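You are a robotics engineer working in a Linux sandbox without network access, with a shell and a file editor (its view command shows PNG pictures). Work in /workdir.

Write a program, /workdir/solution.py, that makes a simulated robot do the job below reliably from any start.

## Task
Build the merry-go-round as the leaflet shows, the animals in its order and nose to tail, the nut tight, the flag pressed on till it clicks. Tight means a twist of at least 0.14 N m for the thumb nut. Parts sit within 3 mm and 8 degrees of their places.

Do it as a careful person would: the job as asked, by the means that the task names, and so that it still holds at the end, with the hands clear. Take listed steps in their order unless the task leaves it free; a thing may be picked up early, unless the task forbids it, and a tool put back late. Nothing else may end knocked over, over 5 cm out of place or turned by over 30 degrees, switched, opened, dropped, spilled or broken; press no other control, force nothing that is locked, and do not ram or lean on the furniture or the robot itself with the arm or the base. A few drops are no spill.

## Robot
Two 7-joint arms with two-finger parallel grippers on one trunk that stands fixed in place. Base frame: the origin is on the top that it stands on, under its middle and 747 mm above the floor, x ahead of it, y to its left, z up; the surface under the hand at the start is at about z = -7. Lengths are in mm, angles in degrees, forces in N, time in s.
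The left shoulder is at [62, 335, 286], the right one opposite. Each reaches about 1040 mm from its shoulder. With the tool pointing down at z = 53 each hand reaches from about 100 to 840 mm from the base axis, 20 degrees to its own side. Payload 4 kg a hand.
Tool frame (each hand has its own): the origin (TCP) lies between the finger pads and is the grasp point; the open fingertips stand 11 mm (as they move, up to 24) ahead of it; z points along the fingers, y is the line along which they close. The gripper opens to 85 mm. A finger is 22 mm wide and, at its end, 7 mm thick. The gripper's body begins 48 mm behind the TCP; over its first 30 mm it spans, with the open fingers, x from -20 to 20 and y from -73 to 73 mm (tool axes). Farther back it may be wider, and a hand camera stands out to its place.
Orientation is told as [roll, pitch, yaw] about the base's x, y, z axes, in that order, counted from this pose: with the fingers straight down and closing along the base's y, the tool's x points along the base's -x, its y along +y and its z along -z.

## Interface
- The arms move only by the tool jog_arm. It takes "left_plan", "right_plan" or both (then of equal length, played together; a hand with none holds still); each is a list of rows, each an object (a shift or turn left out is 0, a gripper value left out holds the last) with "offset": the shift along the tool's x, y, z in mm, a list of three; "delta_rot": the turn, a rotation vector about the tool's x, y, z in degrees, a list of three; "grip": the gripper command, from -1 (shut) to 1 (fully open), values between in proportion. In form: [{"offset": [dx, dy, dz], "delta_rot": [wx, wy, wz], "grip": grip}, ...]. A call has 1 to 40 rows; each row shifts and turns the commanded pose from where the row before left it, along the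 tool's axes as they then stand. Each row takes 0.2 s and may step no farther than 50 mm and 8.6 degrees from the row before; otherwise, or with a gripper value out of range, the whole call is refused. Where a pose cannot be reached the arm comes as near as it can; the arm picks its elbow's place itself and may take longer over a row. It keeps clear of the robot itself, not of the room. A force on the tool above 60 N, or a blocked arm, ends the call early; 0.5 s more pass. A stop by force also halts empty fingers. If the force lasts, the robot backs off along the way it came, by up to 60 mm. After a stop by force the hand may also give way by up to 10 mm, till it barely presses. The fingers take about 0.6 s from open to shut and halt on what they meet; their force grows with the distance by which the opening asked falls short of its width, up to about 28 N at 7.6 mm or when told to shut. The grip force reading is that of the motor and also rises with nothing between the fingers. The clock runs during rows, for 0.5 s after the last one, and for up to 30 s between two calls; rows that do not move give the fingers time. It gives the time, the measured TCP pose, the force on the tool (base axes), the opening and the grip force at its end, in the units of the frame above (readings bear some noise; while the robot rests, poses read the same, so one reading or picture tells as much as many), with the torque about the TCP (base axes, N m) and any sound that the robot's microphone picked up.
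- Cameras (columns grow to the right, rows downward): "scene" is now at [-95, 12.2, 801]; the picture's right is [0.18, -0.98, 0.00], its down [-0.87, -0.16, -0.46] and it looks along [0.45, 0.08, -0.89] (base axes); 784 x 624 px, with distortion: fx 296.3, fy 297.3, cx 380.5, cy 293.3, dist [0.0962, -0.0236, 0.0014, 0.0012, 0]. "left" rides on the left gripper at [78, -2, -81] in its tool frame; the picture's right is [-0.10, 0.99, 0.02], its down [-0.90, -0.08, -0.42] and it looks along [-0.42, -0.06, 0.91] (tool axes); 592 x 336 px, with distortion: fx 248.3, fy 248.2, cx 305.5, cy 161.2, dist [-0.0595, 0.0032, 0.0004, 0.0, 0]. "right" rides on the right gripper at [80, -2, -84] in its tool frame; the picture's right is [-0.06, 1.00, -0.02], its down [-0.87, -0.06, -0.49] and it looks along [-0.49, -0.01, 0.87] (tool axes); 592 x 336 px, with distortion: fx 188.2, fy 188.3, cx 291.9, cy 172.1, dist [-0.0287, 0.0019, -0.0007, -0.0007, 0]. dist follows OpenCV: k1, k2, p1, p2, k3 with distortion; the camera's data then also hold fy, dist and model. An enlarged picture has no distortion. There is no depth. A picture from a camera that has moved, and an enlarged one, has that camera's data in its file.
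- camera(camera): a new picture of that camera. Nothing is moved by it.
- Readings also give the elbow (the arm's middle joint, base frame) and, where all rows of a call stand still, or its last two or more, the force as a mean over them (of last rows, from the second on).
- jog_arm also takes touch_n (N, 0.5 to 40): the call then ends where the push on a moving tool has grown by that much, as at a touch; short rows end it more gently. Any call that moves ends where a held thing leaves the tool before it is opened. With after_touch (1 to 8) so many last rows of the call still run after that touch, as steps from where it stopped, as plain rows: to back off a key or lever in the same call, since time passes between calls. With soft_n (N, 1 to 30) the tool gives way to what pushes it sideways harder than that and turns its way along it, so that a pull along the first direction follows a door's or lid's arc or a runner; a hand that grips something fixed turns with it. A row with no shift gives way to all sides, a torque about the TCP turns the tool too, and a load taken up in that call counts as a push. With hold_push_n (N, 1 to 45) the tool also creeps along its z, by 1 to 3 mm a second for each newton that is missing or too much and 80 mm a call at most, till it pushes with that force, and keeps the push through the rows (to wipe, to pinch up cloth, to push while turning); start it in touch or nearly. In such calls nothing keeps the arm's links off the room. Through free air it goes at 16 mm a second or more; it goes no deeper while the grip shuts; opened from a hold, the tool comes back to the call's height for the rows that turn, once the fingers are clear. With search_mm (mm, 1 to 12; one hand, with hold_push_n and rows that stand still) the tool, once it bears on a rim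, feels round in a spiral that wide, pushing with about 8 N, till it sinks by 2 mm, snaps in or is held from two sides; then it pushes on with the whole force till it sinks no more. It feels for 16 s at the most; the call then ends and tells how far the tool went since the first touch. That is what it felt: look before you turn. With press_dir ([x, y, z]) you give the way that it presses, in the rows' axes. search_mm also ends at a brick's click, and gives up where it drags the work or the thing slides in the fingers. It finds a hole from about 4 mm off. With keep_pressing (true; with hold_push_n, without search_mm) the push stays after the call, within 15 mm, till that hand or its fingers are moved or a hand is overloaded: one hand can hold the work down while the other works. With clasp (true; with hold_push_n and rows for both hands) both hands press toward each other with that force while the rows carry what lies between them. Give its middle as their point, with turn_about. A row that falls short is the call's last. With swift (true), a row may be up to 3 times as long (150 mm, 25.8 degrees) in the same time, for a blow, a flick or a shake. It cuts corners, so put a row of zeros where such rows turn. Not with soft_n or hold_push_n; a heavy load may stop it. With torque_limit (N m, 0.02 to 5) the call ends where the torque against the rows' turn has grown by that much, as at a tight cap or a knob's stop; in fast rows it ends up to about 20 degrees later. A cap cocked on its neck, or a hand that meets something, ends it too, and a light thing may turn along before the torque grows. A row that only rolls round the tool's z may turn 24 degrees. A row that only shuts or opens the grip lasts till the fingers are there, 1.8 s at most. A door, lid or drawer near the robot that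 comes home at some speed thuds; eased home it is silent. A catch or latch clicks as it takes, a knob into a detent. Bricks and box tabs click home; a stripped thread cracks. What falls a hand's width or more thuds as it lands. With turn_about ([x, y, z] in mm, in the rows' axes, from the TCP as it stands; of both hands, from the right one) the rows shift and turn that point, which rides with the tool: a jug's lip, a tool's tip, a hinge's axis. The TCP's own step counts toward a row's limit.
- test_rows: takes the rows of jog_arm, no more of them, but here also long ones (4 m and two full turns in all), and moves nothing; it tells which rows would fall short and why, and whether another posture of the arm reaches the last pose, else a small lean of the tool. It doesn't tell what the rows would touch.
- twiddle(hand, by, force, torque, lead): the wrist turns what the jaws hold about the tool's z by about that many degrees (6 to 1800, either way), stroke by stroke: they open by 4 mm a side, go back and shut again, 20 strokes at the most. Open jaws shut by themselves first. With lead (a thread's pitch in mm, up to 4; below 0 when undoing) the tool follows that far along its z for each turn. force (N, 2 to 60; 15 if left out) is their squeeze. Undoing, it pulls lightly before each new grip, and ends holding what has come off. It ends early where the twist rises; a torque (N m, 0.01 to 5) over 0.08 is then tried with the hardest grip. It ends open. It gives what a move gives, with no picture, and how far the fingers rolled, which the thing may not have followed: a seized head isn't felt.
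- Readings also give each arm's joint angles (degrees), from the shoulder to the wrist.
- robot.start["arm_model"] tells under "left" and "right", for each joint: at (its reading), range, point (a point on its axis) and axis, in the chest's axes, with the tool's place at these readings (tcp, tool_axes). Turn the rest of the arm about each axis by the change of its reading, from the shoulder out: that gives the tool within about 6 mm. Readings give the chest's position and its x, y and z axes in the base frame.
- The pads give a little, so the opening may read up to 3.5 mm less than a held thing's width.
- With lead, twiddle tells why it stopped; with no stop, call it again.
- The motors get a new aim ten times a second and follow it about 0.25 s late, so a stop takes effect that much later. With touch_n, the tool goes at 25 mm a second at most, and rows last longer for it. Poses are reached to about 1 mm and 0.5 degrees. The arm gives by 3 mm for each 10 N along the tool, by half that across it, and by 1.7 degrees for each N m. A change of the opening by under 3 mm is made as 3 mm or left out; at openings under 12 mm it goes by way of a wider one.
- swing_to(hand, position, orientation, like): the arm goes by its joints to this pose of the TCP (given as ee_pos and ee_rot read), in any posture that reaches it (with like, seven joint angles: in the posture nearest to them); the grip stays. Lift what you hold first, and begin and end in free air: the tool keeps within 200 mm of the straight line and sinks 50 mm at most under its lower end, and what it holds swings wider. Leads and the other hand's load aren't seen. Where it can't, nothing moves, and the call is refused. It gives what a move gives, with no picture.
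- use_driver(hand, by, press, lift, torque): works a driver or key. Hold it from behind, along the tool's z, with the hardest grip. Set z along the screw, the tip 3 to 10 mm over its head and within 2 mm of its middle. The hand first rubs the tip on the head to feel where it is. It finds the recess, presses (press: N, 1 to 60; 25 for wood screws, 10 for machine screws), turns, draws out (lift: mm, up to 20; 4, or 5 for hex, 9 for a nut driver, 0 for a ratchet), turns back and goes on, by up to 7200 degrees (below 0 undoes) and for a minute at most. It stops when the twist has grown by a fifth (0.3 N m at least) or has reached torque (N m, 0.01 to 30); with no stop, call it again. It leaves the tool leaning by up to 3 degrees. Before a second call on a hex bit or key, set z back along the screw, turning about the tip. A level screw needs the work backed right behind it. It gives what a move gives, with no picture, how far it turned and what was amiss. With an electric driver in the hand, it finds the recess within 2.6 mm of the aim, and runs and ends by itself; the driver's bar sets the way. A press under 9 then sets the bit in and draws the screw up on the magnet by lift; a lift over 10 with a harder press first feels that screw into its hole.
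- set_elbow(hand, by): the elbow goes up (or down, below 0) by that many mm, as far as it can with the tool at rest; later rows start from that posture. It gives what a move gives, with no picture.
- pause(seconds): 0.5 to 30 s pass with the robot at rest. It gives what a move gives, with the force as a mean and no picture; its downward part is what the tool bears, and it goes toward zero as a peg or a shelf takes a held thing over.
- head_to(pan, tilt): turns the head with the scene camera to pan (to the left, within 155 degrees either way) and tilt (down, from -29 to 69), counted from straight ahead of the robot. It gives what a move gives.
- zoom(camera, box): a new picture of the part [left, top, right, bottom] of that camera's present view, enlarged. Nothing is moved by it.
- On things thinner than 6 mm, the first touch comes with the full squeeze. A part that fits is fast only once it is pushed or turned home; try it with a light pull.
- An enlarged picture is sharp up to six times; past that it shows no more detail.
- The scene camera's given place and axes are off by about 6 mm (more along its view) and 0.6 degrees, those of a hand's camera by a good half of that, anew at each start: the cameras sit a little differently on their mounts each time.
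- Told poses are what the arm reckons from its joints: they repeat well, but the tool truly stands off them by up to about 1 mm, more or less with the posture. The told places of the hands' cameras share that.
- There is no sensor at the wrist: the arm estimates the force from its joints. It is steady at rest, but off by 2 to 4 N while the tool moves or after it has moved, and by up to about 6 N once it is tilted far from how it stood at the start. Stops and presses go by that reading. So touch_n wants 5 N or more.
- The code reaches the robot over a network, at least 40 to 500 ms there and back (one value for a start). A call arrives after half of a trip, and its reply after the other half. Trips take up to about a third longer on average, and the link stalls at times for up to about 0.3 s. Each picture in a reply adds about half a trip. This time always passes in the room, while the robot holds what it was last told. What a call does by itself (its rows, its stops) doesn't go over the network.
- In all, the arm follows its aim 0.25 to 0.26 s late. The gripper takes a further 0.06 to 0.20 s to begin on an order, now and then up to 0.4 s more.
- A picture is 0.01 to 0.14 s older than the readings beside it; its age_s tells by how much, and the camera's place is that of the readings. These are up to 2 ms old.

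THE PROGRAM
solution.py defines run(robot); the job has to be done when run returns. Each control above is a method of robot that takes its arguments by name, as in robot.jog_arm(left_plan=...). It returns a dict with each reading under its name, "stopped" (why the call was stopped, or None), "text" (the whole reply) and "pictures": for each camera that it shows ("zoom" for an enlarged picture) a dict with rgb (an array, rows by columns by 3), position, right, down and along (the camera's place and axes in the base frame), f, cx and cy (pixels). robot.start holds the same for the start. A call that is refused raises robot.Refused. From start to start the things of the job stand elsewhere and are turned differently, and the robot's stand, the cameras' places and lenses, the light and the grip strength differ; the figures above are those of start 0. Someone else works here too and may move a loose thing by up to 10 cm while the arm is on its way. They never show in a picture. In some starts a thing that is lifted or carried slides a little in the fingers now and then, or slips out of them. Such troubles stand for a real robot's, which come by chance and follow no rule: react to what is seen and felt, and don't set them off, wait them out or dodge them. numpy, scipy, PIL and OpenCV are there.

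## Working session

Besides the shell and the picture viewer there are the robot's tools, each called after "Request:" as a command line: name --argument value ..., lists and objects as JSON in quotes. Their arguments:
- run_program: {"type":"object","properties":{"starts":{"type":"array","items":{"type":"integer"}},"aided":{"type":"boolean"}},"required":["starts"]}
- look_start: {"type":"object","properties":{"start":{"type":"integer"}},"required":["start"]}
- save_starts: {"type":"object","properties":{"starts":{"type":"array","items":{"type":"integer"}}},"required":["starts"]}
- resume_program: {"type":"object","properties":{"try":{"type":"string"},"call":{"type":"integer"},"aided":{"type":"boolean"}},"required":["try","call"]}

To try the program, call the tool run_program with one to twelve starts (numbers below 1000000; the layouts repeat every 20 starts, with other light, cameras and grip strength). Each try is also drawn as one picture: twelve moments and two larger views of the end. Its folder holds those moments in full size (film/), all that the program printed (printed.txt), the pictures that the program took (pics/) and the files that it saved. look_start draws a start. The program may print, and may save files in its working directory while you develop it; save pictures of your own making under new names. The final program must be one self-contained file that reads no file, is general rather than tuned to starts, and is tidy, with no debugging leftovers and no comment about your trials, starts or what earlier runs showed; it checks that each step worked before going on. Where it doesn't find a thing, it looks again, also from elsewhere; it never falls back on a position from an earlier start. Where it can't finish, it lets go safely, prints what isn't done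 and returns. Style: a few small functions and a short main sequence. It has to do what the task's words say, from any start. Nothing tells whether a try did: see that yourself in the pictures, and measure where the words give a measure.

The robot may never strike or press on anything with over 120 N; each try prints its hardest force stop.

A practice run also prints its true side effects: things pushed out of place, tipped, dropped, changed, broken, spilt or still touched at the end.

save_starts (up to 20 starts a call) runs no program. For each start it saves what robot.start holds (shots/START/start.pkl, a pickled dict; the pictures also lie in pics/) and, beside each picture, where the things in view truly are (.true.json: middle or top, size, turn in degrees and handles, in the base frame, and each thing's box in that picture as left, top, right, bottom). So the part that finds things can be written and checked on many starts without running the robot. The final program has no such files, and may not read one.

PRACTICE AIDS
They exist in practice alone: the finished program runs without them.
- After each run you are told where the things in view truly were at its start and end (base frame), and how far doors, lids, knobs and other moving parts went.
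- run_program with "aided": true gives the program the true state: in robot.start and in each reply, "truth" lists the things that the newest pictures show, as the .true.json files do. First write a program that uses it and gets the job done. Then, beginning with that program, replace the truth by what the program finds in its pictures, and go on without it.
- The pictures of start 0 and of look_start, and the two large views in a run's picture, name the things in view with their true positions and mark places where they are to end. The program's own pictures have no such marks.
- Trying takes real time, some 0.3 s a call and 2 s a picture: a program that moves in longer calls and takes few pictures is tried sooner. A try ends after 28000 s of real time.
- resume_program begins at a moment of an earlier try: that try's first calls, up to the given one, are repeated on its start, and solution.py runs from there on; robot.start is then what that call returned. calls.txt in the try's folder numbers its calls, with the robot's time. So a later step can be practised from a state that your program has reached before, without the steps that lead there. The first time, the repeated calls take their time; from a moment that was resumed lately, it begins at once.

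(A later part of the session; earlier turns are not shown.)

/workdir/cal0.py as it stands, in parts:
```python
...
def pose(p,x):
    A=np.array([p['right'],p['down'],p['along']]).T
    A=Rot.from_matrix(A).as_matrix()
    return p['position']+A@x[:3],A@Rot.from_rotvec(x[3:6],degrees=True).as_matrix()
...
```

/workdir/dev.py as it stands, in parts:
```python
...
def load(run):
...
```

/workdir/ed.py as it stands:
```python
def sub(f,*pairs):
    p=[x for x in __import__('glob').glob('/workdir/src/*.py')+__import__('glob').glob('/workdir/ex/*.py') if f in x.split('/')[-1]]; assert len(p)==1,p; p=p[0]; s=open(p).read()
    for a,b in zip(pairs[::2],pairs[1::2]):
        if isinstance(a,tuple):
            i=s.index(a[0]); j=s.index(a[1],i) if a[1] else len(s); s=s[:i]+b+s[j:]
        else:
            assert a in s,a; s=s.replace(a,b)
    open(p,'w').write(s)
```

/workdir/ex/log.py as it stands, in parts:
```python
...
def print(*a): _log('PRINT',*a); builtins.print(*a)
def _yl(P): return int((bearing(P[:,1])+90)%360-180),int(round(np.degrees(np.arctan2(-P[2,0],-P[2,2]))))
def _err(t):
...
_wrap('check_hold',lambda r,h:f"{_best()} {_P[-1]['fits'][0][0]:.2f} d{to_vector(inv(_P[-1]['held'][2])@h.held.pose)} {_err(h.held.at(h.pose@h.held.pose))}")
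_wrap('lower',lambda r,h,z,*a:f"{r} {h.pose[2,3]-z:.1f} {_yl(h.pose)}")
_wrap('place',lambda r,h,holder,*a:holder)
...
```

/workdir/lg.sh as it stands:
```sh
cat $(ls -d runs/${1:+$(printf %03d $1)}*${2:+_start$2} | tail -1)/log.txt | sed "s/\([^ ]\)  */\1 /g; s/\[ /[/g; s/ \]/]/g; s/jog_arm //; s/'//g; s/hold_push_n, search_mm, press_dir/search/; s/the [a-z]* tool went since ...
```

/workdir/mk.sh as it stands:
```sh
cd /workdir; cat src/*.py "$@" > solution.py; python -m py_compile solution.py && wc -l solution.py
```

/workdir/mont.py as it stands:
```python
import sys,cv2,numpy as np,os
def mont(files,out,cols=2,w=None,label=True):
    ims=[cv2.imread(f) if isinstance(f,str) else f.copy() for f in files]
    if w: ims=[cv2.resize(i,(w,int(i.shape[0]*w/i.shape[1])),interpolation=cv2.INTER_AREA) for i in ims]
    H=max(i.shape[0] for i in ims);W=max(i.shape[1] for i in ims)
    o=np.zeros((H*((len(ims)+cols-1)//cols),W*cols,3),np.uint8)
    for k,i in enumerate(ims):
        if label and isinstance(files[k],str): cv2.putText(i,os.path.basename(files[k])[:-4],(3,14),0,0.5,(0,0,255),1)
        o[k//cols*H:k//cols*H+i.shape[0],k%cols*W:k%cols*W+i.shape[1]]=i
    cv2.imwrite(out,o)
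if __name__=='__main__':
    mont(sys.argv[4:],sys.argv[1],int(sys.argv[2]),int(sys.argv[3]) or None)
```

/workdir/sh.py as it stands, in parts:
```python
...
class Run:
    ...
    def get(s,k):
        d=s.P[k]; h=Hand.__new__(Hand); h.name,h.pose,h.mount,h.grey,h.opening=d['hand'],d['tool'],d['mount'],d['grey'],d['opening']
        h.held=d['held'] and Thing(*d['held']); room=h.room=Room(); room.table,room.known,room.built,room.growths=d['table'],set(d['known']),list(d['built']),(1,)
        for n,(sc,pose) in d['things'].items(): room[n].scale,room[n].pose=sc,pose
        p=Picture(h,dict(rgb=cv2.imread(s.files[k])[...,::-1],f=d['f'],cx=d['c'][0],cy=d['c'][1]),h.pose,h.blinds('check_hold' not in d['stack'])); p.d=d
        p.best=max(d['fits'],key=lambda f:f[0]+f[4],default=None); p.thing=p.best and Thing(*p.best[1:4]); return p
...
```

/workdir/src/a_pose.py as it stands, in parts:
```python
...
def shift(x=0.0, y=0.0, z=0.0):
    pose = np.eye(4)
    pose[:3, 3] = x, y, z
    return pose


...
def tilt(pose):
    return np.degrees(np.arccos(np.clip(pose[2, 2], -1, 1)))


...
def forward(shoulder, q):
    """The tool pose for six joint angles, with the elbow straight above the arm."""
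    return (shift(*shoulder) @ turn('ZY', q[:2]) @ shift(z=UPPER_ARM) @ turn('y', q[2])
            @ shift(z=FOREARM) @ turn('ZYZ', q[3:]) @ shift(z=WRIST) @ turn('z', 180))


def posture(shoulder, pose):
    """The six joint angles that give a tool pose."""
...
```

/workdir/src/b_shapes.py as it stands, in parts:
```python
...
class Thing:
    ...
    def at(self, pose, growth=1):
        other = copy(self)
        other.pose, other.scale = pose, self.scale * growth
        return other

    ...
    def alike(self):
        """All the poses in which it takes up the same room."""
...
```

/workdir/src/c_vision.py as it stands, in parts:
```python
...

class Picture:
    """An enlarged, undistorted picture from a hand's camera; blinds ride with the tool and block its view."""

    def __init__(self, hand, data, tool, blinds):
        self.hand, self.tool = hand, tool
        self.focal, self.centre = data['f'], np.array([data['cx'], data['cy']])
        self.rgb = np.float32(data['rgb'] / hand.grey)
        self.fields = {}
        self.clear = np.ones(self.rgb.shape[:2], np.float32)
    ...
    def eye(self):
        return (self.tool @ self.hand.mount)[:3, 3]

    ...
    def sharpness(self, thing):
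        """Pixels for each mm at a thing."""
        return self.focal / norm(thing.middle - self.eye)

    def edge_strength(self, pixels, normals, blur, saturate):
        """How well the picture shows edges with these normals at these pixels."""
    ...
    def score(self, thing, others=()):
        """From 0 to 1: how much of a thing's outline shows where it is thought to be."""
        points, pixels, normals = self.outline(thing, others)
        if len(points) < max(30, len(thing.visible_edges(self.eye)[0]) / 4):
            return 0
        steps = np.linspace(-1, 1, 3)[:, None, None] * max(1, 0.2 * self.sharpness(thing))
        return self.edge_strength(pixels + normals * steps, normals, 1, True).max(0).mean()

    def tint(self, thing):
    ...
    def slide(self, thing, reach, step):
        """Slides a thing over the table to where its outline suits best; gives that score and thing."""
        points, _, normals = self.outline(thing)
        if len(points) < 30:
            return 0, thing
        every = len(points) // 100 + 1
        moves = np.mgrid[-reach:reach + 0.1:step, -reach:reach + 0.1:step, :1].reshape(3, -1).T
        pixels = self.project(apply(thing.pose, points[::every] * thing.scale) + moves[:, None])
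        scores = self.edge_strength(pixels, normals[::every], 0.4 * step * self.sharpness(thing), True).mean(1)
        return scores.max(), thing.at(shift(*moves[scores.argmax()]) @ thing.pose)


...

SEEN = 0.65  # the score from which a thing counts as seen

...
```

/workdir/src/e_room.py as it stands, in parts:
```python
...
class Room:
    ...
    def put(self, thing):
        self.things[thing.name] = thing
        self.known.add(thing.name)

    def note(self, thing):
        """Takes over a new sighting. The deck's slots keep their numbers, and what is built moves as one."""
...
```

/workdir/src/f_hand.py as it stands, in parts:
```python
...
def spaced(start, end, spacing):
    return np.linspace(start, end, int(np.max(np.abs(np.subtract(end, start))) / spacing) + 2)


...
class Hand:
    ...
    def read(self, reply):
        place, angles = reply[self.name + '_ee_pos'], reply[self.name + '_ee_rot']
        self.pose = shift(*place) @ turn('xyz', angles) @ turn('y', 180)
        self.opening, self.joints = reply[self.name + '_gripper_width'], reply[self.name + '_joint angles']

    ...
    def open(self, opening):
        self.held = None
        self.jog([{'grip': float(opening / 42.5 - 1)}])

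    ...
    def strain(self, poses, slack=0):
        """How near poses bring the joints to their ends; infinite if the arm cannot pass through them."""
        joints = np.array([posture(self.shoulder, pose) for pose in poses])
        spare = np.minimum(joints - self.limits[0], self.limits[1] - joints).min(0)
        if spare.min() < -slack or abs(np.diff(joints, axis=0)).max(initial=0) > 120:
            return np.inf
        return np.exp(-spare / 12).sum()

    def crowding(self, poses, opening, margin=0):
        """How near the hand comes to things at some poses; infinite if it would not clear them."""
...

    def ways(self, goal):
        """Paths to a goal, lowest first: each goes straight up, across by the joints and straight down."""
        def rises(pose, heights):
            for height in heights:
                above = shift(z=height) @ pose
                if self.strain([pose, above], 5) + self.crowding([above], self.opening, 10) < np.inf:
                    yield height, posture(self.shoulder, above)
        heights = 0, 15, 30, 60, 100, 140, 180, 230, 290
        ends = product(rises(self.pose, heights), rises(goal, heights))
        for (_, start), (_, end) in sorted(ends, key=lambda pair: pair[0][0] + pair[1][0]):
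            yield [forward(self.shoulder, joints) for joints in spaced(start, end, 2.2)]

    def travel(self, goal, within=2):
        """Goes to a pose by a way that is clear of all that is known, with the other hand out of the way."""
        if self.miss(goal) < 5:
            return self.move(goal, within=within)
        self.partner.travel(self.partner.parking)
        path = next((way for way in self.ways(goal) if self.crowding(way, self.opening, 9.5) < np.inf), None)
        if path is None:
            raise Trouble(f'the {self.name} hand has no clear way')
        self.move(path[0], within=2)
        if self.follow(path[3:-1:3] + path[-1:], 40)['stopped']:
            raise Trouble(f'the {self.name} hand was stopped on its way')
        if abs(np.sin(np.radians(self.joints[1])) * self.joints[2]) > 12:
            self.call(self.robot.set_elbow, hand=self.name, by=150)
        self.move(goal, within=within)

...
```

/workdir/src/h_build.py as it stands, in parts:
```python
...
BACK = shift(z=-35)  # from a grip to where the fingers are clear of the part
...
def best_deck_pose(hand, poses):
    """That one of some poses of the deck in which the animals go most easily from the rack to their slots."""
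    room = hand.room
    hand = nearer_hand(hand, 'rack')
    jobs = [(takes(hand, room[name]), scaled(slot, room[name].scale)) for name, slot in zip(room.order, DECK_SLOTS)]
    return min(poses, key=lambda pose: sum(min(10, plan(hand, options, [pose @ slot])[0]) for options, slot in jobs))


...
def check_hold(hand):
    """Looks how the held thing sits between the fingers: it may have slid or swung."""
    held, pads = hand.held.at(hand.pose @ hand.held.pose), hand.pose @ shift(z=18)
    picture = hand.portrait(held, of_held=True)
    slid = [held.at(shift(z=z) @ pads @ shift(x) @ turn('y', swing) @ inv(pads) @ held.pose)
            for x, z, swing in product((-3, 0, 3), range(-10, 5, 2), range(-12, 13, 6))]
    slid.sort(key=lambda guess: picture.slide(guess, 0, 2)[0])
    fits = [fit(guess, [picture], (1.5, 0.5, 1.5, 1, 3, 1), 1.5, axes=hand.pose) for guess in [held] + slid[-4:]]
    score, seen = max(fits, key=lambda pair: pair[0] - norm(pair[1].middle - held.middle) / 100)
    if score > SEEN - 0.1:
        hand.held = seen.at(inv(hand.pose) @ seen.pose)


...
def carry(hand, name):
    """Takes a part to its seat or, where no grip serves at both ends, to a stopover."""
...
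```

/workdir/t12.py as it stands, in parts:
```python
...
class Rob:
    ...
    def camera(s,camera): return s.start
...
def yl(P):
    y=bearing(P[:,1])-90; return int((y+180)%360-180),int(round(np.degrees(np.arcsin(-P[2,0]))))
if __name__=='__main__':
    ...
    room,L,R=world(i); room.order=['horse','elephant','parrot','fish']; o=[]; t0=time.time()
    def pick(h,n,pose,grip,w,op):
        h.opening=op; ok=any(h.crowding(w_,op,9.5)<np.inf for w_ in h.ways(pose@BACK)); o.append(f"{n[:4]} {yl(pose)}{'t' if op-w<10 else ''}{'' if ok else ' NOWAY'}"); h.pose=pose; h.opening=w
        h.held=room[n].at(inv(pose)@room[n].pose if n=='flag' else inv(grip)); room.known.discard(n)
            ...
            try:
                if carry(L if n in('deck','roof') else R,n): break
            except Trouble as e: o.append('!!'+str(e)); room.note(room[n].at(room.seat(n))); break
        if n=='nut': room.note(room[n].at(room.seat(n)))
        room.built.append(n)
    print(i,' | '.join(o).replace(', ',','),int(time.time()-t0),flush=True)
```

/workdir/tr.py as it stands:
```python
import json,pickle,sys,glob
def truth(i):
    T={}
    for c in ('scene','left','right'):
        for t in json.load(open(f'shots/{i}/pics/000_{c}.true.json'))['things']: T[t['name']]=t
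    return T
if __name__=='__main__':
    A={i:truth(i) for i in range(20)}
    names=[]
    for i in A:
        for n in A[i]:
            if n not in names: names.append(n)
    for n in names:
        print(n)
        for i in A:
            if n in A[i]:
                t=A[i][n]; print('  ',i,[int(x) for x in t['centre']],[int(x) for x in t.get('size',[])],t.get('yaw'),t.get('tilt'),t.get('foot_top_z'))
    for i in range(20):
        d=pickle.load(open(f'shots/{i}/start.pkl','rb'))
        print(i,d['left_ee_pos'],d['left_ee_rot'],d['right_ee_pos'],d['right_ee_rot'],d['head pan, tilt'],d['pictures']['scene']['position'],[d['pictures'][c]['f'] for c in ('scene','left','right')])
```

```bash
cd /workdir && python - <<'E'
from ed import sub
sub('vision','''        """From 0 to 1: how much of a thing's outline shows where it is thought to be."""''','''        """From 0 to 1: how much of a thing's outline shows where it is thought to be, in all directions."""''',
'''        return self.edge_strength(pixels + normals * steps, normals, 1, True).max(0).mean()
''','''        strength = self.edge_strength(pixels + normals * steps, normals, 1, True).max(0)
        return np.linalg.eigvalsh(evened(normals).T * strength @ evened(normals)) @ [0.75, 0.25]
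''',
'''        scores = self.edge_strength(pixels, normals[::every], 0.4 * step * self.sharpness(thing), True).mean(1)
''','''        strength = self.edge_strength(pixels, normals[::every], 0.4 * step * self.sharpness(thing), True)
        scores = strength @ (evened(normals[::every]) ** 2).mean(1)
''',
'''class Picture:''','''def evened(normals):
    """Edge normals weighted so that rare directions count as much as common ones."""
    return normals @ np.linalg.cholesky(inv(normals.T @ normals + np.eye(2) / 2))


class Picture:''','SEEN = 0.65','SEEN = 0.62')
sub('build','range(-10, 5, 2), range(-12, 13, 6)','range(-22, 5, 2), range(-24, 25, 6)')
E
cat > t16.py <<'E'
from sh import *
import dev
for a in sys.argv[1:]:
    r=Run(*a.split(':'))
    for k,d in enumerate(r.P):
        if 'check_hold' not in d['stack']: continue
        p=r.get(k); h=p.hand; h.portrait=lambda *a,**k:p; T=d['truth'].get(h.held.name); F=[]; f0=dev.fit
        def f(*a,**k): F.append(f0(*a,**k)); return F[-1]
        dev.fit=f; t0=time.time(); check_hold(h); dev.fit=f0; t=h.held.at(h.pose@h.held.pose)
        print(a,k,t.name,T and (t.middle-T['centre'],round(tilt(t.pose),1),T['tilt']),' | '.join(f"{s:.2f} {(x.middle-T['centre']).round(1)} {tilt(x.pose):.0f}" for s,x in F),round(time.time()-t0,1))
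E
python t16.py 20:4 21:4
```

```text
20:4 50 collar (array([ 1.09, -0.43,  0.99]), np.float64(1.9), 2) 0.92 [ 0.9 -0.4  0.9] 2 | 0.92 [ 1.5 -0.6  1.1] 2 | 0.92 [ 1.1 -0.4  1. ] 2 | 0.92 [ 0.9 -0.4  0.9] 2 | 0.92 [ 0.6 -0.3  0.8] 2 0.3
20:4 51 collar (array([ 1.79, -0.92,  1.41]), np.float64(0.3), 0) 0.92 [ 1.8 -0.9  1.4] 0 | 0.92 [ 2.1 -1.   1.5] 0 | 0.92 [ 1.4 -0.8  1.3] 0 | 0.92 [ 1.3 -0.8  1.3] 0 | 0.92 [ 1.8 -0.9  1.4] 0 0.3
20:4 60 deck (array([-0.71,  0.99, -1.08]), np.float64(1.6), 1) 0.08 [-0.9  0.8  4.8] 2 | 0.73 [-1.3  0.7 -0.8] 6 | 0.88 [-0.7  1.  -1.1] 2 | 0.87 [-0.6  1.  -1. ] 2 | 0.87 [-0.7  1.  -1.1] 2 1.2
20:4 61 deck (array([-0.73,  0.63, -1.25]), np.float64(3.3), 3) 0.12 [-1.4  0.4  3.9] 2 | 0.88 [-0.7  0.6 -1.2] 3 | 0.78 [-0.2  0.6 -0.2] 7 | 0.88 [-0.7  0.6 -1.2] 3 | 0.88 [-0.8  0.6 -1.3] 3 1.2
20:4 63 deck (array([-1.  ,  0.75, -0.49]), np.float64(2.9), 2) 0.10 [-2.4  0.3  4.5] 1 | 0.87 [-1.   0.7 -0.5] 3 | 0.87 [-1.   0.7 -0.5] 3 | 0.87 [-0.9  0.7 -0.5] 3 | 0.81 [-0.1  0.9 -0.3] 5 1.2
20:4 64 deck (array([-0.56,  0.58, -1.49]), np.float64(5.1), 5) 0.15 [-0.3  0.5  3.6] 1 | 0.82 [ 0.3  0.7 -1.4] 7 | 0.88 [-0.6  0.6 -1.5] 5 | 0.88 [-0.6  0.6 -1.5] 5 | 0.88 [-0.5  0.6 -1.5] 5 1.2
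20:4 72 horse (array([ 2.46,  0.18, -2.7 ]), np.float64(0.4), 9) 0.24 [ 2.7  1.1 -1.3] 0 | 0.33 [ 2.7 -4.1 -7. ] 21 | 0.34 [ 2.6 -5.8 -8.7] 24 | 0.34 [ 2.7 -6.9 -9.5] 26 | 0.30 [ 2.9 -1.4 -3.8] 13 0.5
20:4 73 horse (array([ 2.8 , -0.72, -0.1 ]), np.float64(0.3), 9) 0.32 [ 3.2 -1.2 -0.4] 1 | 0.27 [ 3.  -7.5 -9.3] 18 | 0.34 [ 2.8 -0.3 -1.7] 13 | 0.38 [ 3.4 -7.2 -8.9] 26 | 0.32 [ 2.7  0.2 -1.3] 12 0.5
20:4 75 horse (array([ 2.74, -1.24, -6.34]), np.float64(0.3), 8) 0.11 [ 2.8 -1.9 -7.6] 1 | 0.37 [  3.9 -10.7 -11.7] 25 | 0.38 [ 3.4 -5.6 -8.9] 26 | 0.38 [  3.6  -8.3 -11. ] 30 | 0.36 [ 3.5 -8.1 -9.4] 20 0.5
20:4 76 horse (array([ 2.29,  0.02, -7.63]), np.float64(0.4), 6) 0.15 [ 2.8  1.4 -7.1] 2 | 0.29 [ 2.5 -1.  -4.8] 23 | 0.35 [ 3.  -4.6 -8.7] 26 | 0.35 [ 2.6 -2.8 -7. ] 24 | 0.35 [  3.3  -8.8 -11.8] 28 0.5
21:4 45 collar (array([ 0.92, -1.06,  0.58]), np.float64(0.5), 0) 0.91 [ 0.9 -1.1  0.6] 0 | 0.91 [ 0.7 -1.   0.5] 1 | 0.91 [ 0.5 -0.9  0.4] 1 | 0.91 [ 0.3 -0.8  0.4] 1 | 0.91 [ 0.9 -1.1  0.6] 0 0.3
21:4 54 deck (array([-0.65,  1.15, -1.  ]), np.float64(0.8), 0) 0.89 [-0.7  1.2 -1. ] 1 | 0.89 [-0.8  1.2 -1. ] 1 | 0.89 [-0.7  1.2 -1. ] 1 | 0.89 [-0.8  1.1 -1. ] 1 | 0.89 [-0.7  1.1 -1. ] 1 1.2
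21:4 62 horse (array([ 0.89, -1.19,  0.39]), np.float64(1.7), 1) 0.92 [ 0.9 -1.2  0.4] 2 | 0.83 [-2.9 -1.2 -2.8] 1 | 0.92 [ 0.9 -1.2  0.4] 2 | 0.75 [-1.4 -1.  -3.9] 17 | 0.81 [-2.1 -1.1  0.5] 16 0.6
21:4 70 elephant (array([ 0.2 ,  1.92, -0.3 ]), np.float64(11.5), 12) 0.38 [ 0.1  1.7 15.7] 1 | 0.75 [ 0.2  4.9 -4. ] 1 | 0.72 [ 0.2  2.2 -2.7] 2 | 0.79 [ 0.2  3.  -1.9] 6 | 0.87 [ 0.2  1.9 -0.3] 11 0.6
```

```bash
cd /workdir && python - <<'E'
from ed import sub
sub('build','slid[-4:]','slid[-8:]')
sub('hand',('    def ways(self, goal):','    def travel('),'''    def clear_way(self, goal, margin):
        """The lowest clear path to a goal: straight up, across by the joints and straight down."""
        def rises(pose):
            for height in 0, 15, 30, 60, 100, 140, 180, 230, 290:
                above = shift(z=height) @ pose
                if self.strain([pose, above], 5) + self.crowding([above], self.opening, margin) < np.inf:
                    yield height, posture(self.shoulder, above)
        for (_, start), (_, end) in sorted(product(rises(self.pose), rises(goal)), key=lambda ends: ends[0][0] + ends[1][0]):
            path = [forward(self.shoulder, joints) for joints in spaced(start, end, 2.2)]
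            if self.crowding(path, self.opening, margin - 0.5) < np.inf:
                return path

''','''        path = next((way for way in self.ways(goal) if self.crowding(way, self.opening, 9.5) < np.inf), None)
''','''        path = self.clear_way(goal, 25 if self.held else 10) or self.clear_way(goal, 6) or self.clear_way(goal, 0.5)
''')
sub('log','''{h.pose[2,3]-z:.1f} ''','')
E
python - <<'E'
import re
s=open('/workdir/t12.py').read()
a=s.index("    def pick("); b=s.index("    import dev")
s=s[:a]+'''    def way(h,P):
        return next((('' if k==0 else f' m{m}') for k,m in enumerate((25 if h.held else 10,6,.5)) if h.clear_way(P,m)),' NOWAY')
    def pick(h,n,pose,w,op):
        h.opening=op; o.append(f"{n[:4]} {yl(pose)}{'t' if op-w<10 else ''}{way(h,pose@BACK)}"); h.pose=pose; h.opening=w
        h.held=room[n].at(inv(pose)@room[n].pose); room.known.discard(n)
    def place(h,holder,goal,rise,op):
        P=goal@inv(h.held.pose); global done
        o[-1]+=f">{yl(P)}{' RACK' if holder=='rack' else ''}{way(h,shift(z=rise)@P)}"; room.note(h.held.at(goal)); h.held=None; h.pose=P@BACK; done=holder!='rack'
'''+s[b:]
s=s.replace("if carry(L if n in('deck','roof') else R,n): break","carry(L if n in('deck','roof') else R,n)\n                if done: break").replace("        room.built.append(n)\n","        room.built.append(n)\n        if n=='deck': room.put(room[n].at(best_deck_pose(R,room[n].alike())))\n")
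s=s.replace("np.degrees(np.arcsin(-P[2,0]))","np.degrees(np.arctan2(-P[2,0],-P[2,2]))")
open('/workdir/t12.py','w').write(s)
E
bash mk.sh ex/log.py
```

```text
1257 solution.py
```

Request:
run_program --starts '[0,1]' --aided true

```text
start 0: the program ran to its end; ended at 948 s after 443 calls; force stops 0; side effects: none; picture: runs/022_start0/film.png
truly, at the start (base frame, mm): merry-go-round base middle [280.0, 15.0, 70.0], turned -97.0 degrees; round deck middle [336.0, 220.0, 14.0], turned -119.0 degrees; cone roof middle [217.0, 384.0, 14.0], turned 86.0 degrees; wooden horse middle [354.0, -213.0, 27.0], turned -166.0 degrees; wooden elephant middle [388.0, -343.0, 24.0], turned 14.0 degrees; wooden parrot middle [337.0, -148.0, 26.0], turned 14.0 degrees; wooden fish middle [370.0, -278.0, 26.0], turned -166.0 degrees; brass collar middle [233.0, -339.0, -3.0], turned 114.0 degrees; wooden column middle [274.0, -202.0, 27.0], turned 136.0 degrees; thumb nut middle [384.0, -117.0, -1.0], turned 167.0 degrees; wooden flag middle [459.0, -226.0, -1.0], turned 67.0 degrees; printed napkin middle [594.0, -407.0, 25.0], its own corners [[632.0, -385.0, 0.0], [607.0, -481.0, 6.0], [516.0, -355.0, 37.0], [592.0, -323.0, -7.0]], 18% lying open; leaflet middle [581.0, -15.0, 125.0], turned -91.0 degrees; plywood rack middle [325.0, -255.0, -1.0], turned -76.0 degrees; plywood board middle [334.0, 300.0, -4.0], turned -84.0 degrees
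truly, at the end (base frame, mm): merry-go-round base middle [280.0, 15.0, 70.0], turned -97.0 degrees; round deck middle [279.0, 15.0, 35.0], turned -118.0 degrees; cone roof middle [279.0, 15.0, 106.0], turned 114.0 degrees; wooden horse middle [237.0, 36.0, 52.0], turned -117.0 degrees; wooden elephant middle [259.0, -29.0, 49.0], turned -28.0 degrees; wooden parrot middle [249.0, -119.0, -3.0], turned 54.0 degrees; wooden fish middle [302.0, 57.0, 51.0], turned 152.0 degrees; brass collar middle [279.0, 14.0, 17.0], turned 96.0 degrees; wooden column middle [280.0, 15.0, 69.0], turned 113.0 degrees; thumb nut middle [280.0, 15.0, 128.0], turned -24.0 degrees; wooden flag middle [274.0, 13.0, 159.0], turned -160.0 degrees; plywood board middle [334.0, 300.0, -4.0], turned -84.0 degrees; plywood rack middle [325.0, -255.0, -1.0], turned -76.0 degrees; printed napkin middle [594.0, -407.0, 25.0], its own corners [[632.0, -385.0, 0.0], [607.0, -481.0, 6.0], [516.0, -355.0, 37.0], [592.0, -323.0, -7.0]], 18% lying open; yellow t-shirt middle [609.0, 401.0, 28.0], its own corners (two of the hem, then the upper outer ends) [[688.0, 403.0, -2.0], [616.0, 397.0, -2.0], [563.0, 501.0, -2.0], [661.0, 322.0, -2.0]], the middle of its top edge [526.0, 426.0, 2.0], 20% lying open; plastic tub middle [612.0, 410.0, 38.0], turned -92.0 degrees
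The merry-go-round is built.

start 1: the program ran to its end; ended at 206 s after 89 calls; force stops 0; side effects: none; picture: runs/022_start1/film.png
truly, at the start (base frame, mm): merry-go-round base middle [249.0, 9.0, 72.0], turned -79.0 degrees; round deck middle [253.0, 415.0, 17.0], turned 91.0 degrees; cone roof middle [294.0, 241.0, 19.0], turned -74.0 degrees; wooden horse middle [405.0, -361.0, 30.0], turned 12.0 degrees; wooden elephant middle [359.0, -167.0, 27.0], turned -168.0 degrees; wooden parrot middle [374.0, -232.0, 29.0], turned 17.0 degrees; wooden fish middle [390.0, -296.0, 29.0], turned 12.0 degrees; brass collar middle [399.0, -52.0, 1.0], turned -87.0 degrees; wooden column middle [281.0, -262.0, 30.0], turned 58.0 degrees; thumb nut middle [371.0, 1.0, 2.0], turned 116.0 degrees; wooden flag middle [208.0, -221.0, 8.0], turned 57.0 degrees; leaflet middle [549.0, 18.0, 129.0], turned -85.0 degrees; printed napkin middle [612.0, -362.0, 29.0], its own corners [[646.0, -334.0, 4.0], [636.0, -433.0, 10.0], [526.0, -323.0, 40.0], [597.0, -279.0, -4.0]], 18% lying open; plywood board middle [288.0, 307.0, 0.0], turned -81.0 degrees; plywood rack middle [345.0, -272.0, 3.0], turned -78.0 degrees
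truly, at the end (base frame, mm): merry-go-round base middle [249.0, 9.0, 72.0], turned -79.0 degrees; round deck middle [253.0, 415.0, 17.0], turned 91.0 degrees; cone roof middle [294.0, 241.0, 19.0], turned -74.0 degrees; wooden horse middle [405.0, -361.0, 30.0], turned 12.0 degrees; wooden elephant middle [359.0, -167.0, 27.0], turned -168.0 degrees; wooden parrot middle [374.0, -232.0, 29.0], turned 17.0 degrees; wooden fish middle [390.0, -296.0, 29.0], turned 12.0 degrees; brass collar middle [398.0, -47.0, 1.0], turned -80.0 degrees; wooden column middle [281.0, -262.0, 30.0], turned 58.0 degrees; thumb nut middle [371.0, 1.0, 2.0], turned 116.0 degrees; wooden flag middle [208.0, -221.0, 8.0], turned 57.0 degrees; leaflet middle [549.0, 18.0, 129.0], turned -85.0 degrees; plywood rack middle [345.0, -272.0, 3.0], turned -78.0 degrees; yellow t-shirt middle [503.0, 439.0, 32.0], its own corners (two of the hem, then the upper outer ends) [[581.0, 453.0, 1.0], [510.0, 436.0, 1.0], [442.0, 531.0, 1.0], [567.0, 369.0, 1.0]], the middle of its top edge [417.0, 451.0, 5.0], 20% lying open; printed napkin middle [612.0, -362.0, 29.0], its own corners [[646.0, -334.0, 4.0], [636.0, -433.0, 10.0], [526.0, -323.0, 40.0], [597.0, -279.0, -4.0]], 18% lying open; plastic tub middle [505.0, 449.0, 40.0], turned -83.0 degrees
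Trying again: the fingers missed the collar.
CRASH ~~^^^^^^
  File "solution.py", line 1103, in let_go
    hand.move(hand.pose @ BACK, within=2)
    ~~~~~~~~~^^^^^^^^^^^^^^^^^^^^^^^^^^^^
  File "solution.py", line 644, in move
    raise Trouble(f'the {self.name} hand was stopped on its way')
<run_path>.Trouble: the right hand was stopped on its way
```

```bash
cd /workdir && bash lg.sh 22 0 | awk '$1>=420' | grep -v "is_seated .* False \[-\?[0-9]\{2,3\}" ; bash lg.sh 22 1 | head -20
```

```text
423 check_hold p92 0.81 0.81 d[-0.5 -0.4 0.1 -0.4 0.1 0] [321.5 -8.6 72.5] y61 t0.5 err[-0.5 0.4 1.5] y61 t0
430 #240 [touch_n] [330.5 7.5 75.5] F [-1.4 1.8 3.6] w 9.6 : TOUCH
430 lower True (-118, 21)
432 place deck
439 locate parrot p94 0.83 [320.8 -8.9 51.9] y61 t0.2 err[-0.2 0.1 0.9] y61 t0
439 glance deck True p95 0.79 d[-0.7 0.3 0.2] y150.9
439 is_seated parrot True [-0.3 -0.2 0.6 -0.1 0.2 0.3]
448 locate fish p97 0.88 [369.8 -278 26.5] y-167 t0.4 err[-0.2 -0 0.5] y-166 t0
453 glance fish True p98 0.88 d[0.3 0 0] y-166.4
458 #258 [touch_n] [386.1 -273.7 51.7] F [-1.1 0.2 2.2] w 23.6 
459 pick fish (-166, 23) w9.6 [-5.6 0.3 29.9]
466 glance deck True p99 0.75 d[0 -1 0] y151.4
469 check_hold p100 0.93 0.93 d[-0.6 -0.1 0.2 -0.2 0.4 0.4] [303.1 56.6 71.5] y152 t0.3 err[0.1 -0.4 0.5] y152 t0
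475 #270 [touch_n] [317.5 48.4 75.1] F [-0.2 0.3 3.9] w 9.6 : TOUCH
475 lower True (151, 23)
477 place deck
485 locate fish p102 0.89 [302 56.1 51.4] y151 t0.3 err[-1 0.1 0.4] y151 t0
485 glance deck True p103 0.88 d[-0.2 -0.2 0] y152.0
485 is_seated fish True [-0.2 0.3 0.6 0.1 -0.3 -0.8]
492 locate column p105 0.96 [274.2 -201.6 28.4] y7 t0.3 err[0.2 0.4 1.4] y136 t0
492 is_seated column False [-4.7 -215.9 -41.5 -0 -0.3 -5.1]
498 glance column True p106 0.96 d[0.2 0.1 -0] y7.5
503 #288 [touch_n] [278.5 -201 57.3] F [-0.6 0.2 3.8] w 34.8 
504 pick column (-165, 29) w19.6 [10.2 -0.7 27.3]
511 glance deck True p107 0.70 d[0.2 0.2 -0.3] y151.7
511 check_hold p108 0.94 0.89 d[0.6 -0.9 -0 -0.4 0.3 -0] [279.9 14.1 182.7] y-7 t0.6 err[-0.1 0.1 0.7] y111 t2
519 #298 [touch_n] [283.1 15 172.9] F [-0.2 -1 4.4] w 19.6 : TOUCH
527 #299 [search] [283.1 14.4 98.8] F [-0.7 0.1 4.2] w 19.6 went: [-0.1, -0.5, -73.9] : SANK
529 #300 [touch_n] [283.1 14.3 98.7] F [-0.7 0.2 4.6] w 19.6 : TOUCH
529 lower True (179, 28)
531 place deck
536 locate column p110 0.93 [279.6 15 69.7] y-12 t0.4 err[-0.4 0 0.7] y111 t0
536 glance deck True p111 0.81 d[-0.4 0.2 0.2] y151.7
536 is_seated column True [0.9 0.2 -0.1 -0.3 -0.3 -8.7]
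547 locate roof p113 0.95 [216.8 384.1 12.9] y-0 t4.4 err[-0.2 0.1 -1.1] y86 t5
553 glance roof True p114 0.96 d[-0.2 -0 0.1] y-0.5
558 #319 [touch_n] [221.5 384.5 43.5] F [-0.8 0.8 -0.3] w 42.8 
560 pick roof (-170, 32) w28.0 [11.7 -0.4 28.8]
568 glance deck True p115 0.69 d[0.7 0.3 -0.4] y151.3
568 check_hold p116 0.96 0.96 d[0.3 -0.4 0.4 -0.2 0.1 0] [279.6 15.9 177.6] y30 t0.2 err[-0.4 -0.1 -1.4] y117 t0
577 #329 [touch_n] [285.6 20 166.5] F [-0.9 2.1 -0.7] w 28.0 : TOUCH
582 #330 [search] [284.4 18.8 148.5] F [2 2 1.4] w 27.6 went: [-1.1, -1.3, -18.3] : SANK
584 #331 [touch_n] [284.6 18.8 147.8] F [-0.5 0.7 -0.4] w 27.6 : TOUCH
601 #332 [search] [284.2 19.6 134.7] F [7.5 -6.9 7.5] w 27.6 went: [-0.7, 0.8, -0.2]
603 #333 [touch_n] [284.7 19.6 134.5] F [1.5 -0.4 -0.4] w 27.6 : TOUCH
603 lower True (-141, 36)
605 place deck
616 locate roof p118 0.94 [279.2 14.7 106.1] y31 t0.2 err[-0.8 -0.3 0.1] y114 t0
616 glance deck False p119 0.00 d[0 0 0] y151.3
616 is_seated roof True [-0.3 -0.2 0.2 0.1 0.2 4.1]
623 locate nut p121 0.94 [383.6 -116.9 -0.1] y2 t0.2 err[-0.4 0.1 0.9] y167 t0
633 glance nut True p122 0.91 d[0.3 0 0] y1.9
638 #353 [touch_n] [385.2 -116.8 21.2] F [-0.4 1.1 2.7] w 40.8 
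639 pick nut (-154, 12) w26.4 [3.2 -0.6 21.1]
644 glance roof True p123 0.97 d[0.2 0.3 0.2] y31.1
646 check_hold p124 0.94 0.93 d[0.4 -0.5 0.1 0.2 -0.1 0] [280.2 14.4 167.8] y-4 t0.3 err[0.2 0.4 0.8] y161 t0
653 #365 [touch_n] [281.1 15 157.1] F [-0.6 0.3 2.1] w 26.4 : TOUCH
653 lower True (-160, 12)
656 place roof
662 locate nut p126 0.89 [279.6 14.3 135.9] y-5 t0.8 err[-0.4 -0.7 0.9] y159 t0
662 glance roof True p127 0.98 d[0.5 -0 0.5] y31.4
662 is_seated nut True [-0.1 -0.6 7.4 0.1 -0.8 8.4]
666 glance nut True p128 0.92 d[0.2 0.4 -0] y-4.9
671 #379 [touch_n] [279.1 14.6 156.4] F [-0.6 0.4 2.8] w 41.6 
723 #380 twiddle [by, torque, lead] [279.7 14.6 154.2] F [-0.3 0.8 2.4] w 40.4 fingers rolled: 720.0 strokes: 5
783 #381 twiddle [by, torque, lead] [279.7 14.5 152.4] F [-0.3 1.4 1] w 39.2 fingers rolled: 720.0 strokes: 5
837 #382 twiddle [by, torque, lead] [279.3 15 150.3] F [-0.4 1.5 1.3] w 39.2 fingers rolled: 511.0 strokes: 5 stopped: the twist at the wrist rose to the torque asked for
842 locate nut p130 0.92 [279.7 14.2 129.3] y1 t0.2 err[-0.3 -0.8 1.3] y-24 t0
842 glance roof True p131 0.98 d[-0 -0.1 -0] y31.7
842 is_seated nut True [-0.1 -0.8 0.8 -0.1 -0.2 5.9]
855 locate flag p133 0.85 [458.2 -225.2 -0.2] y67 t95.7 err[-0.8 0.8 0.8] y67 t96
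873 glance flag True p134 0.89 d[0.3 -0.2 -0] y67.3
878 #403 [touch_n] [449.3 -227.7 18.4] F [0.5 1.4 2.6] w 31.2 
879 pick flag (-23, -6) w16.8 [-9.3 5.9 18]
893 glance roof True p135 0.87 d[-0.5 -0.1 -1.2] y32.1
896 check_hold p136 0.84 0.84 d[-0.2 0.5 -0.2 -0.3 0.2 0.1] [274.6 11.7 182] y-159 t0.4 err[0.6 -1.3 0] y-159 t0
902 #416 [touch_n] [288.5 -0.3 151.1] F [-0.9 -1 6] w 16.8 : TOUCH
902 lower True (120, 90)
904 place roof
915 locate flag p138 0.84 [274.1 13 160.8] y-159 t0.3 err[0.1 0 0.8] y-160 t0
915 glance roof True p139 0.96 d[-0.2 -0.2 0.8] y32.0
915 is_seated flag True [0.2 0.4 2.5 -0.3 0.2 -4.8]
921 glance flag True p140 0.81 d[0.1 -0.3 0] y-159.3
926 #431 [touch_n] [279.6 15.2 209.4] F [0.3 1.6 2.8] w 0.0 
929 #432 [touch_n] [279.7 15.7 206.1] F [0.2 1.2 3.7] w 0.0 : TOUCH
930 #433 [hold_push_n] [279.9 15.8 205.7] F [-0.3 -0.8 10.6] w 0.0 
932 #434 [hold_push_n] [280.7 17 204.9] F [-0.1 0.3 15.6] w 0.0 
934 #435 [hold_push_n] [281 17.4 204.4] F [-0.7 -0.6 19.8] w 0.0 heard: snap
942 locate flag p142 0.85 [274.1 12.5 160] y-159 t0.2 err[0.1 -0.5 1] y-160 t0
942 glance roof True p143 0.98 d[-0.2 0 0.2] y32.0
942 is_seated flag True [0.4 -0.1 1.8 -0.2 0.1 -6.4]
948 PRINT The merry-go-round is built.
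948 END cpu 96 pics 144 calls 443
81 calibrate right s=0.949 table -0.3 [248.6 9.2 76.1] y-1 t0.0 err[-0.4 0.2 4.1] y-79 t0
89 read_leaflet [horse, elephant, parrot, fish]
151 calibrate left s=0.949 table -1.5 [248.4 9.3 74.9] y0 t0.0 err[-0.6 0.3 2.9] y-79 t0
182 locate collar p45 0.95 [398.8 -51.7 5.7] y7 t0.3 err[-0.2 0.3 4.7] y-87 t0
182 is_seated collar False [150.3 -61 -16.5 -0.3 0.2 6.1]
196 glance collar True p46 0.91 d[1 -4.6 -0] y7.3
203 #87 [touch_n] [401.8 -63.7 28.6] F [-1 -1.7 0.7] w 38.9 
205 pick TROUBLE the fingers missed the collar
205 PRINT Trying again: the fingers missed the collar.
206 #89 [] [406.1 -77.9 47.6] F [-0.2 -1.6 -1.6] w 0.0 : the held thing left the tool
206 Traceback (most recent call last):
  File "solution.py", line 1174, in attempt
    if step(hand, name):
       ~~~~^^^^^^^^^^^^
  File "solution.py", line 1132, in mount
    return carry(hand, name)
  File "solution.py", line 1081, in carry
    pick(hand, name, start, width, opening)
    ~~~~^^^^^^^^^^^^^^^^^^^^^^^^^^^^^^^^^^^
  File "solution.py", line 1222, in g
```

View /workdir/runs/022_start0/film.png

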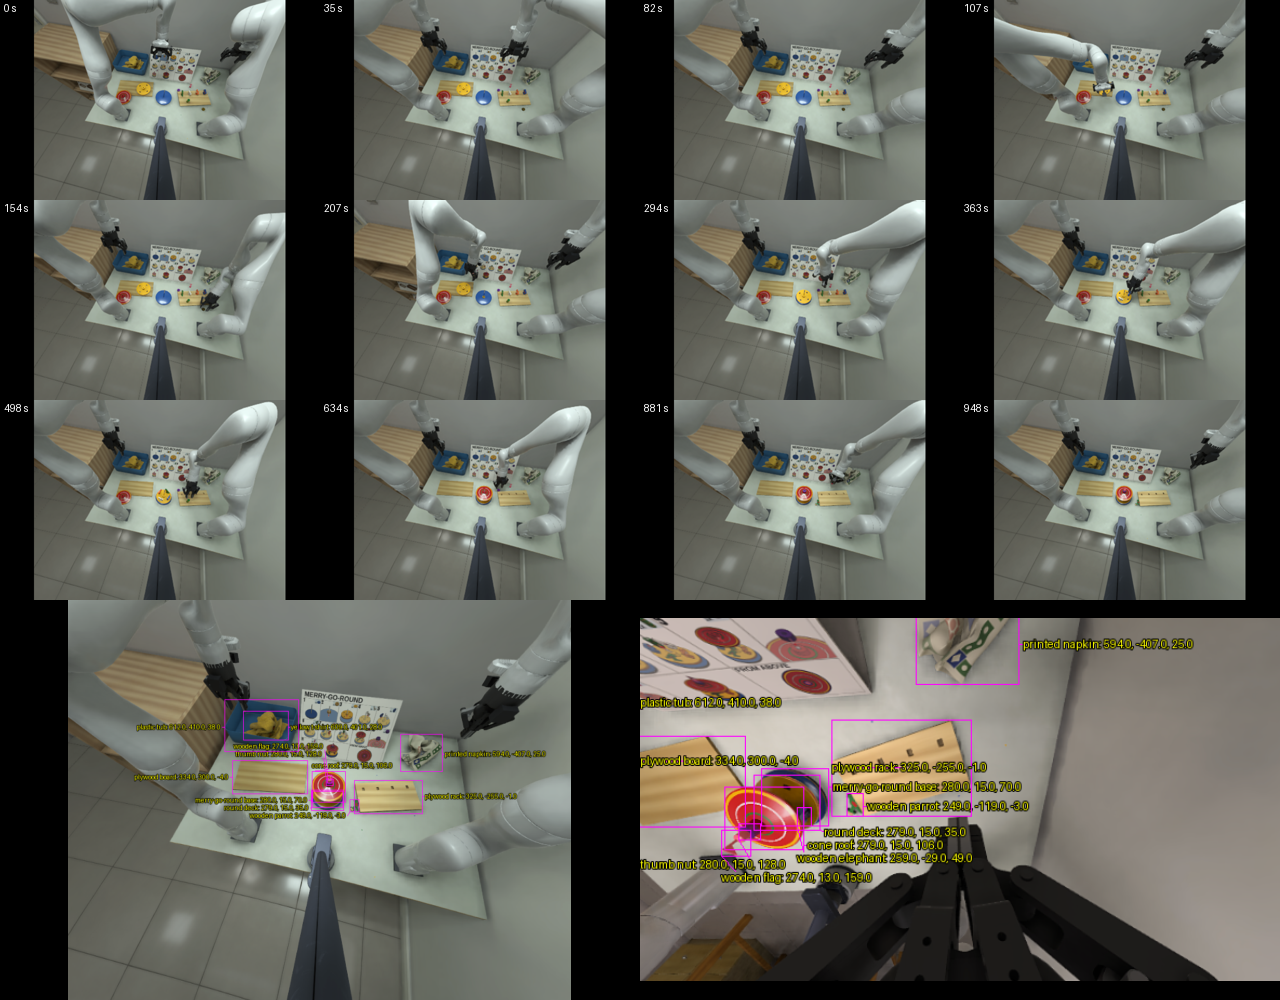

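```bash
cd /workdir && cat > mv.py <<'E'
# when did things truly move
import pickle,glob,sys,numpy as np
d=sorted(glob.glob(f'/workdir/runs/{int(sys.argv[1]):03d}_start{sys.argv[2]}'))[-1]; P=pickle.load(open(d+'/log.pkl','rb')); last={}
for p in P:
    for n,t in p['truth'].items():
        if sys.argv[3:] and n not in sys.argv[3:]: continue
        c=np.array(t['centre'])
        if n in last and np.linalg.norm(c-last[n][1])>3: print(n,f"p{last[n][0]}>{p['k']} t{p['t']:.0f}",last[n][1].astype(int),c.astype(int),t.get('tilt'),'held' if p['held'] and p['held'][0]==n else '')
        last[n]=p['k'],c
E
python mv.py 22 0 parrot base deck; bash lg.sh 22 0 | grep -i "heard\|TROUBLE\|PRINT\|calib"; python -c "
from tr import truth
print(truth(1)['plywood rack']['size'][0]/280,truth(0)['plywood rack']['size'][0]/280)"; X=set_elbow bash lg.sh 22 1 | head -32; python sh.py 3 22:0 95 99 103 107 111 115
```

```text
deck p66>67 t240 [336 220  14] [280 -97 186] 0 held
deck p67>68 t243 [280 -97 186] [280  13 175] 1 held
deck p68>69 t275 [280  13 175] [280  14  35] 0 
parrot p90>91 t419 [ 337 -148   26] [357 -45  80] 1 held
parrot p91>92 t423 [357 -45  80] [322  -9  71] 0 held
parrot p92>93 t435 [322  -9  71] [321  -9  51] 0 
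parrot p128>129 t839 [321  -9  51] [ 249 -119   -3] 90 
69 calibrate right s=0.961 table -6.6 [279.4 14.5 70.7] y0 t0.0 err[-0.6 -0.5 0.7] y-97 t0
116 calibrate left s=0.960 table -7.6 [279.9 14.8 69.7] y-0 t0.0 err[-0.1 -0.2 -0.3] y-97 t0
934 #435 [hold_push_n] [281 17.4 204.4] F [-0.7 -0.6 19.8] w 0.0 heard: snap
948 PRINT The merry-go-round is built.
0.95 0.9607142857142857
12 #5 swing_to [position, orientation, like] [400 370.1 349.7] F [-0.1 -1 -0.2] w 85.3 
21 #7 swing_to [position, orientation, like] [400 -369.9 350.2] F [0.7 -0.9 -0.7] w 85.3 
29 spot r leaflet p3 0.86 [536.7 15.6 131.4] y5 t0.2 err[-12.3 -2.4 2.4] y-85 t0
41 spot r base p5 0.81 [246.8 8.2 72.8] y-0 t0.2 err[-2.2 -0.8 0.8] y-79 t0
45 look base (139, 15) p6 0.89
49 look base (160, 15) p7 0.87
53 look base (-179, 0) p8 0.91
62 look base (-20, 0) p9 0.81
66 look base (0, 0) p10 0.78
71 look base (20, 0) p11 0.83
75 look base (20, 0) p12 0.79
81 look base (-140, 0) p13 0.86
81 calibrate right s=0.949 table -0.3 [248.6 9.2 76.1] y-1 t0.0 err[-0.4 0.2 4.1] y-79 t0
89 spot r leaflet p15 0.87 [525.5 16.1 136.5] y5 t0.2 err[-23.5 -1.9 7.5] y-85 t0
89 read_leaflet [horse, elephant, parrot, fish]
105 look base (160, 0) p20 0.93
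108 look base (-160, 15) p21 0.86
116 look base (60, 0) p22 0.88
120 look base (0, 0) p23 0.82
126 look base (0, 0) p24 0.85
142 look base (-59, 15) p25 0.90
147 look base (160, 15) p26 0.91
151 look base (160, 15) p27 0.88
151 calibrate left s=0.949 table -1.5 [248.4 9.3 74.9] y0 t0.0 err[-0.6 0.3 2.9] y-79 t0
157 spot r deck p29 0.92 [245.3 428.9 13.2] y2 t0.8 err[-7.7 13.9 -3.8] y91 t0
157 spot r roof p30 0.96 [291.5 242.3 21.8] y0 t0.1 err[-2.5 1.3 2.8] y-74 t0
157 spot r rack p31 0.94 [343.7 -271.5 4.7] y12 t0.6 err[-1.3 0.5 1.7] y-78 t0
157 spot r column p32 0.92 [278.2 -261.4 30.9] y2 t1.1 err[-2.8 0.6 0.9] y58 t0
157 spot r elephant p33 0.83 [358.1 -167.8 33.3] y-168 t0.7 err[-0.9 -0.8 6.3] y-168 t0
157 spot r parrot p34 0.88 [372.2 -230.2 28.9] y17 t0.7 err[-1.8 1.8 -0.1] y17 t0
157 spot r fish p37 0.00 [388.3 -295.7 30.2] y12 t0.5 err[-1.7 0.3 1.2] y12 t0
157 spot r horse p38 0.84 [402.4 -359.8 30] y14 t3.9 err[-2.6 1.2 0] y12 t0
```

View /workdir/v/a.png

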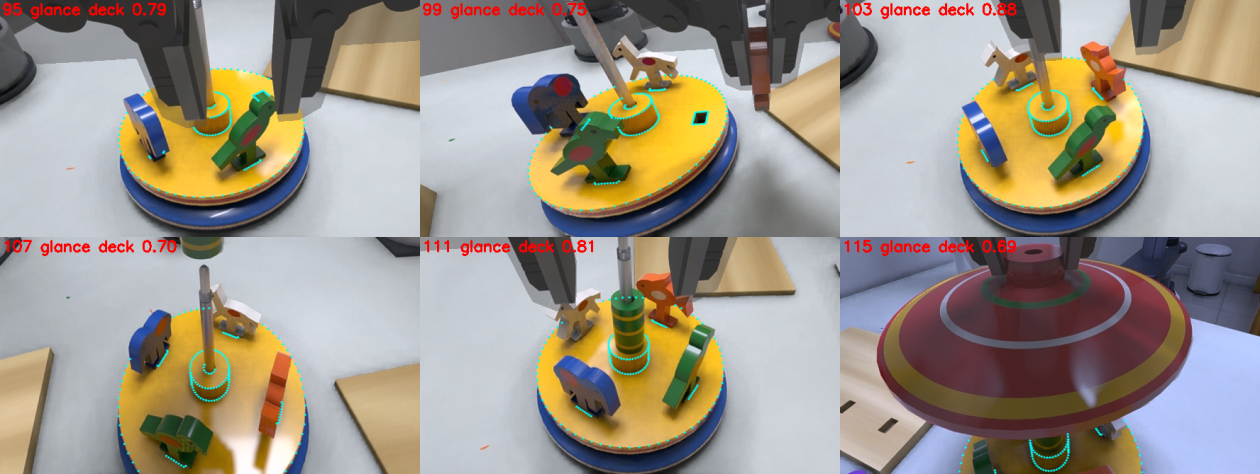

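```bash
cd /workdir; grep -n "twiddle" runs/022_start0/calls.txt | cut -c1-200; sed -n 372,381p runs/022_start0/calls.txt | cut -c1-160; cat > solution.py <<'E'
def run(robot):
    def show(tag):
        r=robot.camera(camera='left'); T={t['name'].split()[-1]:t for t in r['truth']}
        print(tag,r.get('time_s'),[(n,T[n]['centre'],T[n]['yaw'],T[n]['tilt']) for n in ('parrot','deck','nut') if n in T])
    show('start')
    for k in range(3):
        r=robot.twiddle(hand='right',by=720,torque=.2,lead=1.5)
        print([l for l in r['text'].split('\n') if not l.startswith(('left','right','chest','head','truth'))])
        show(k)
E
```

```text
380:380 722.7 s twiddle
381:381 782.6 s twiddle
382:382 836.6 s twiddle
372 662.6 s zoom
373 663.8 s jog_arm
374 666.2 s jog_arm
375 666.4 s zoom
376 667.3 s jog_arm
377 668.1 s jog_arm
378 669.0 s jog_arm
379 671.4 s jog_arm
380 722.7 s twiddle
381 782.6 s twiddle
```

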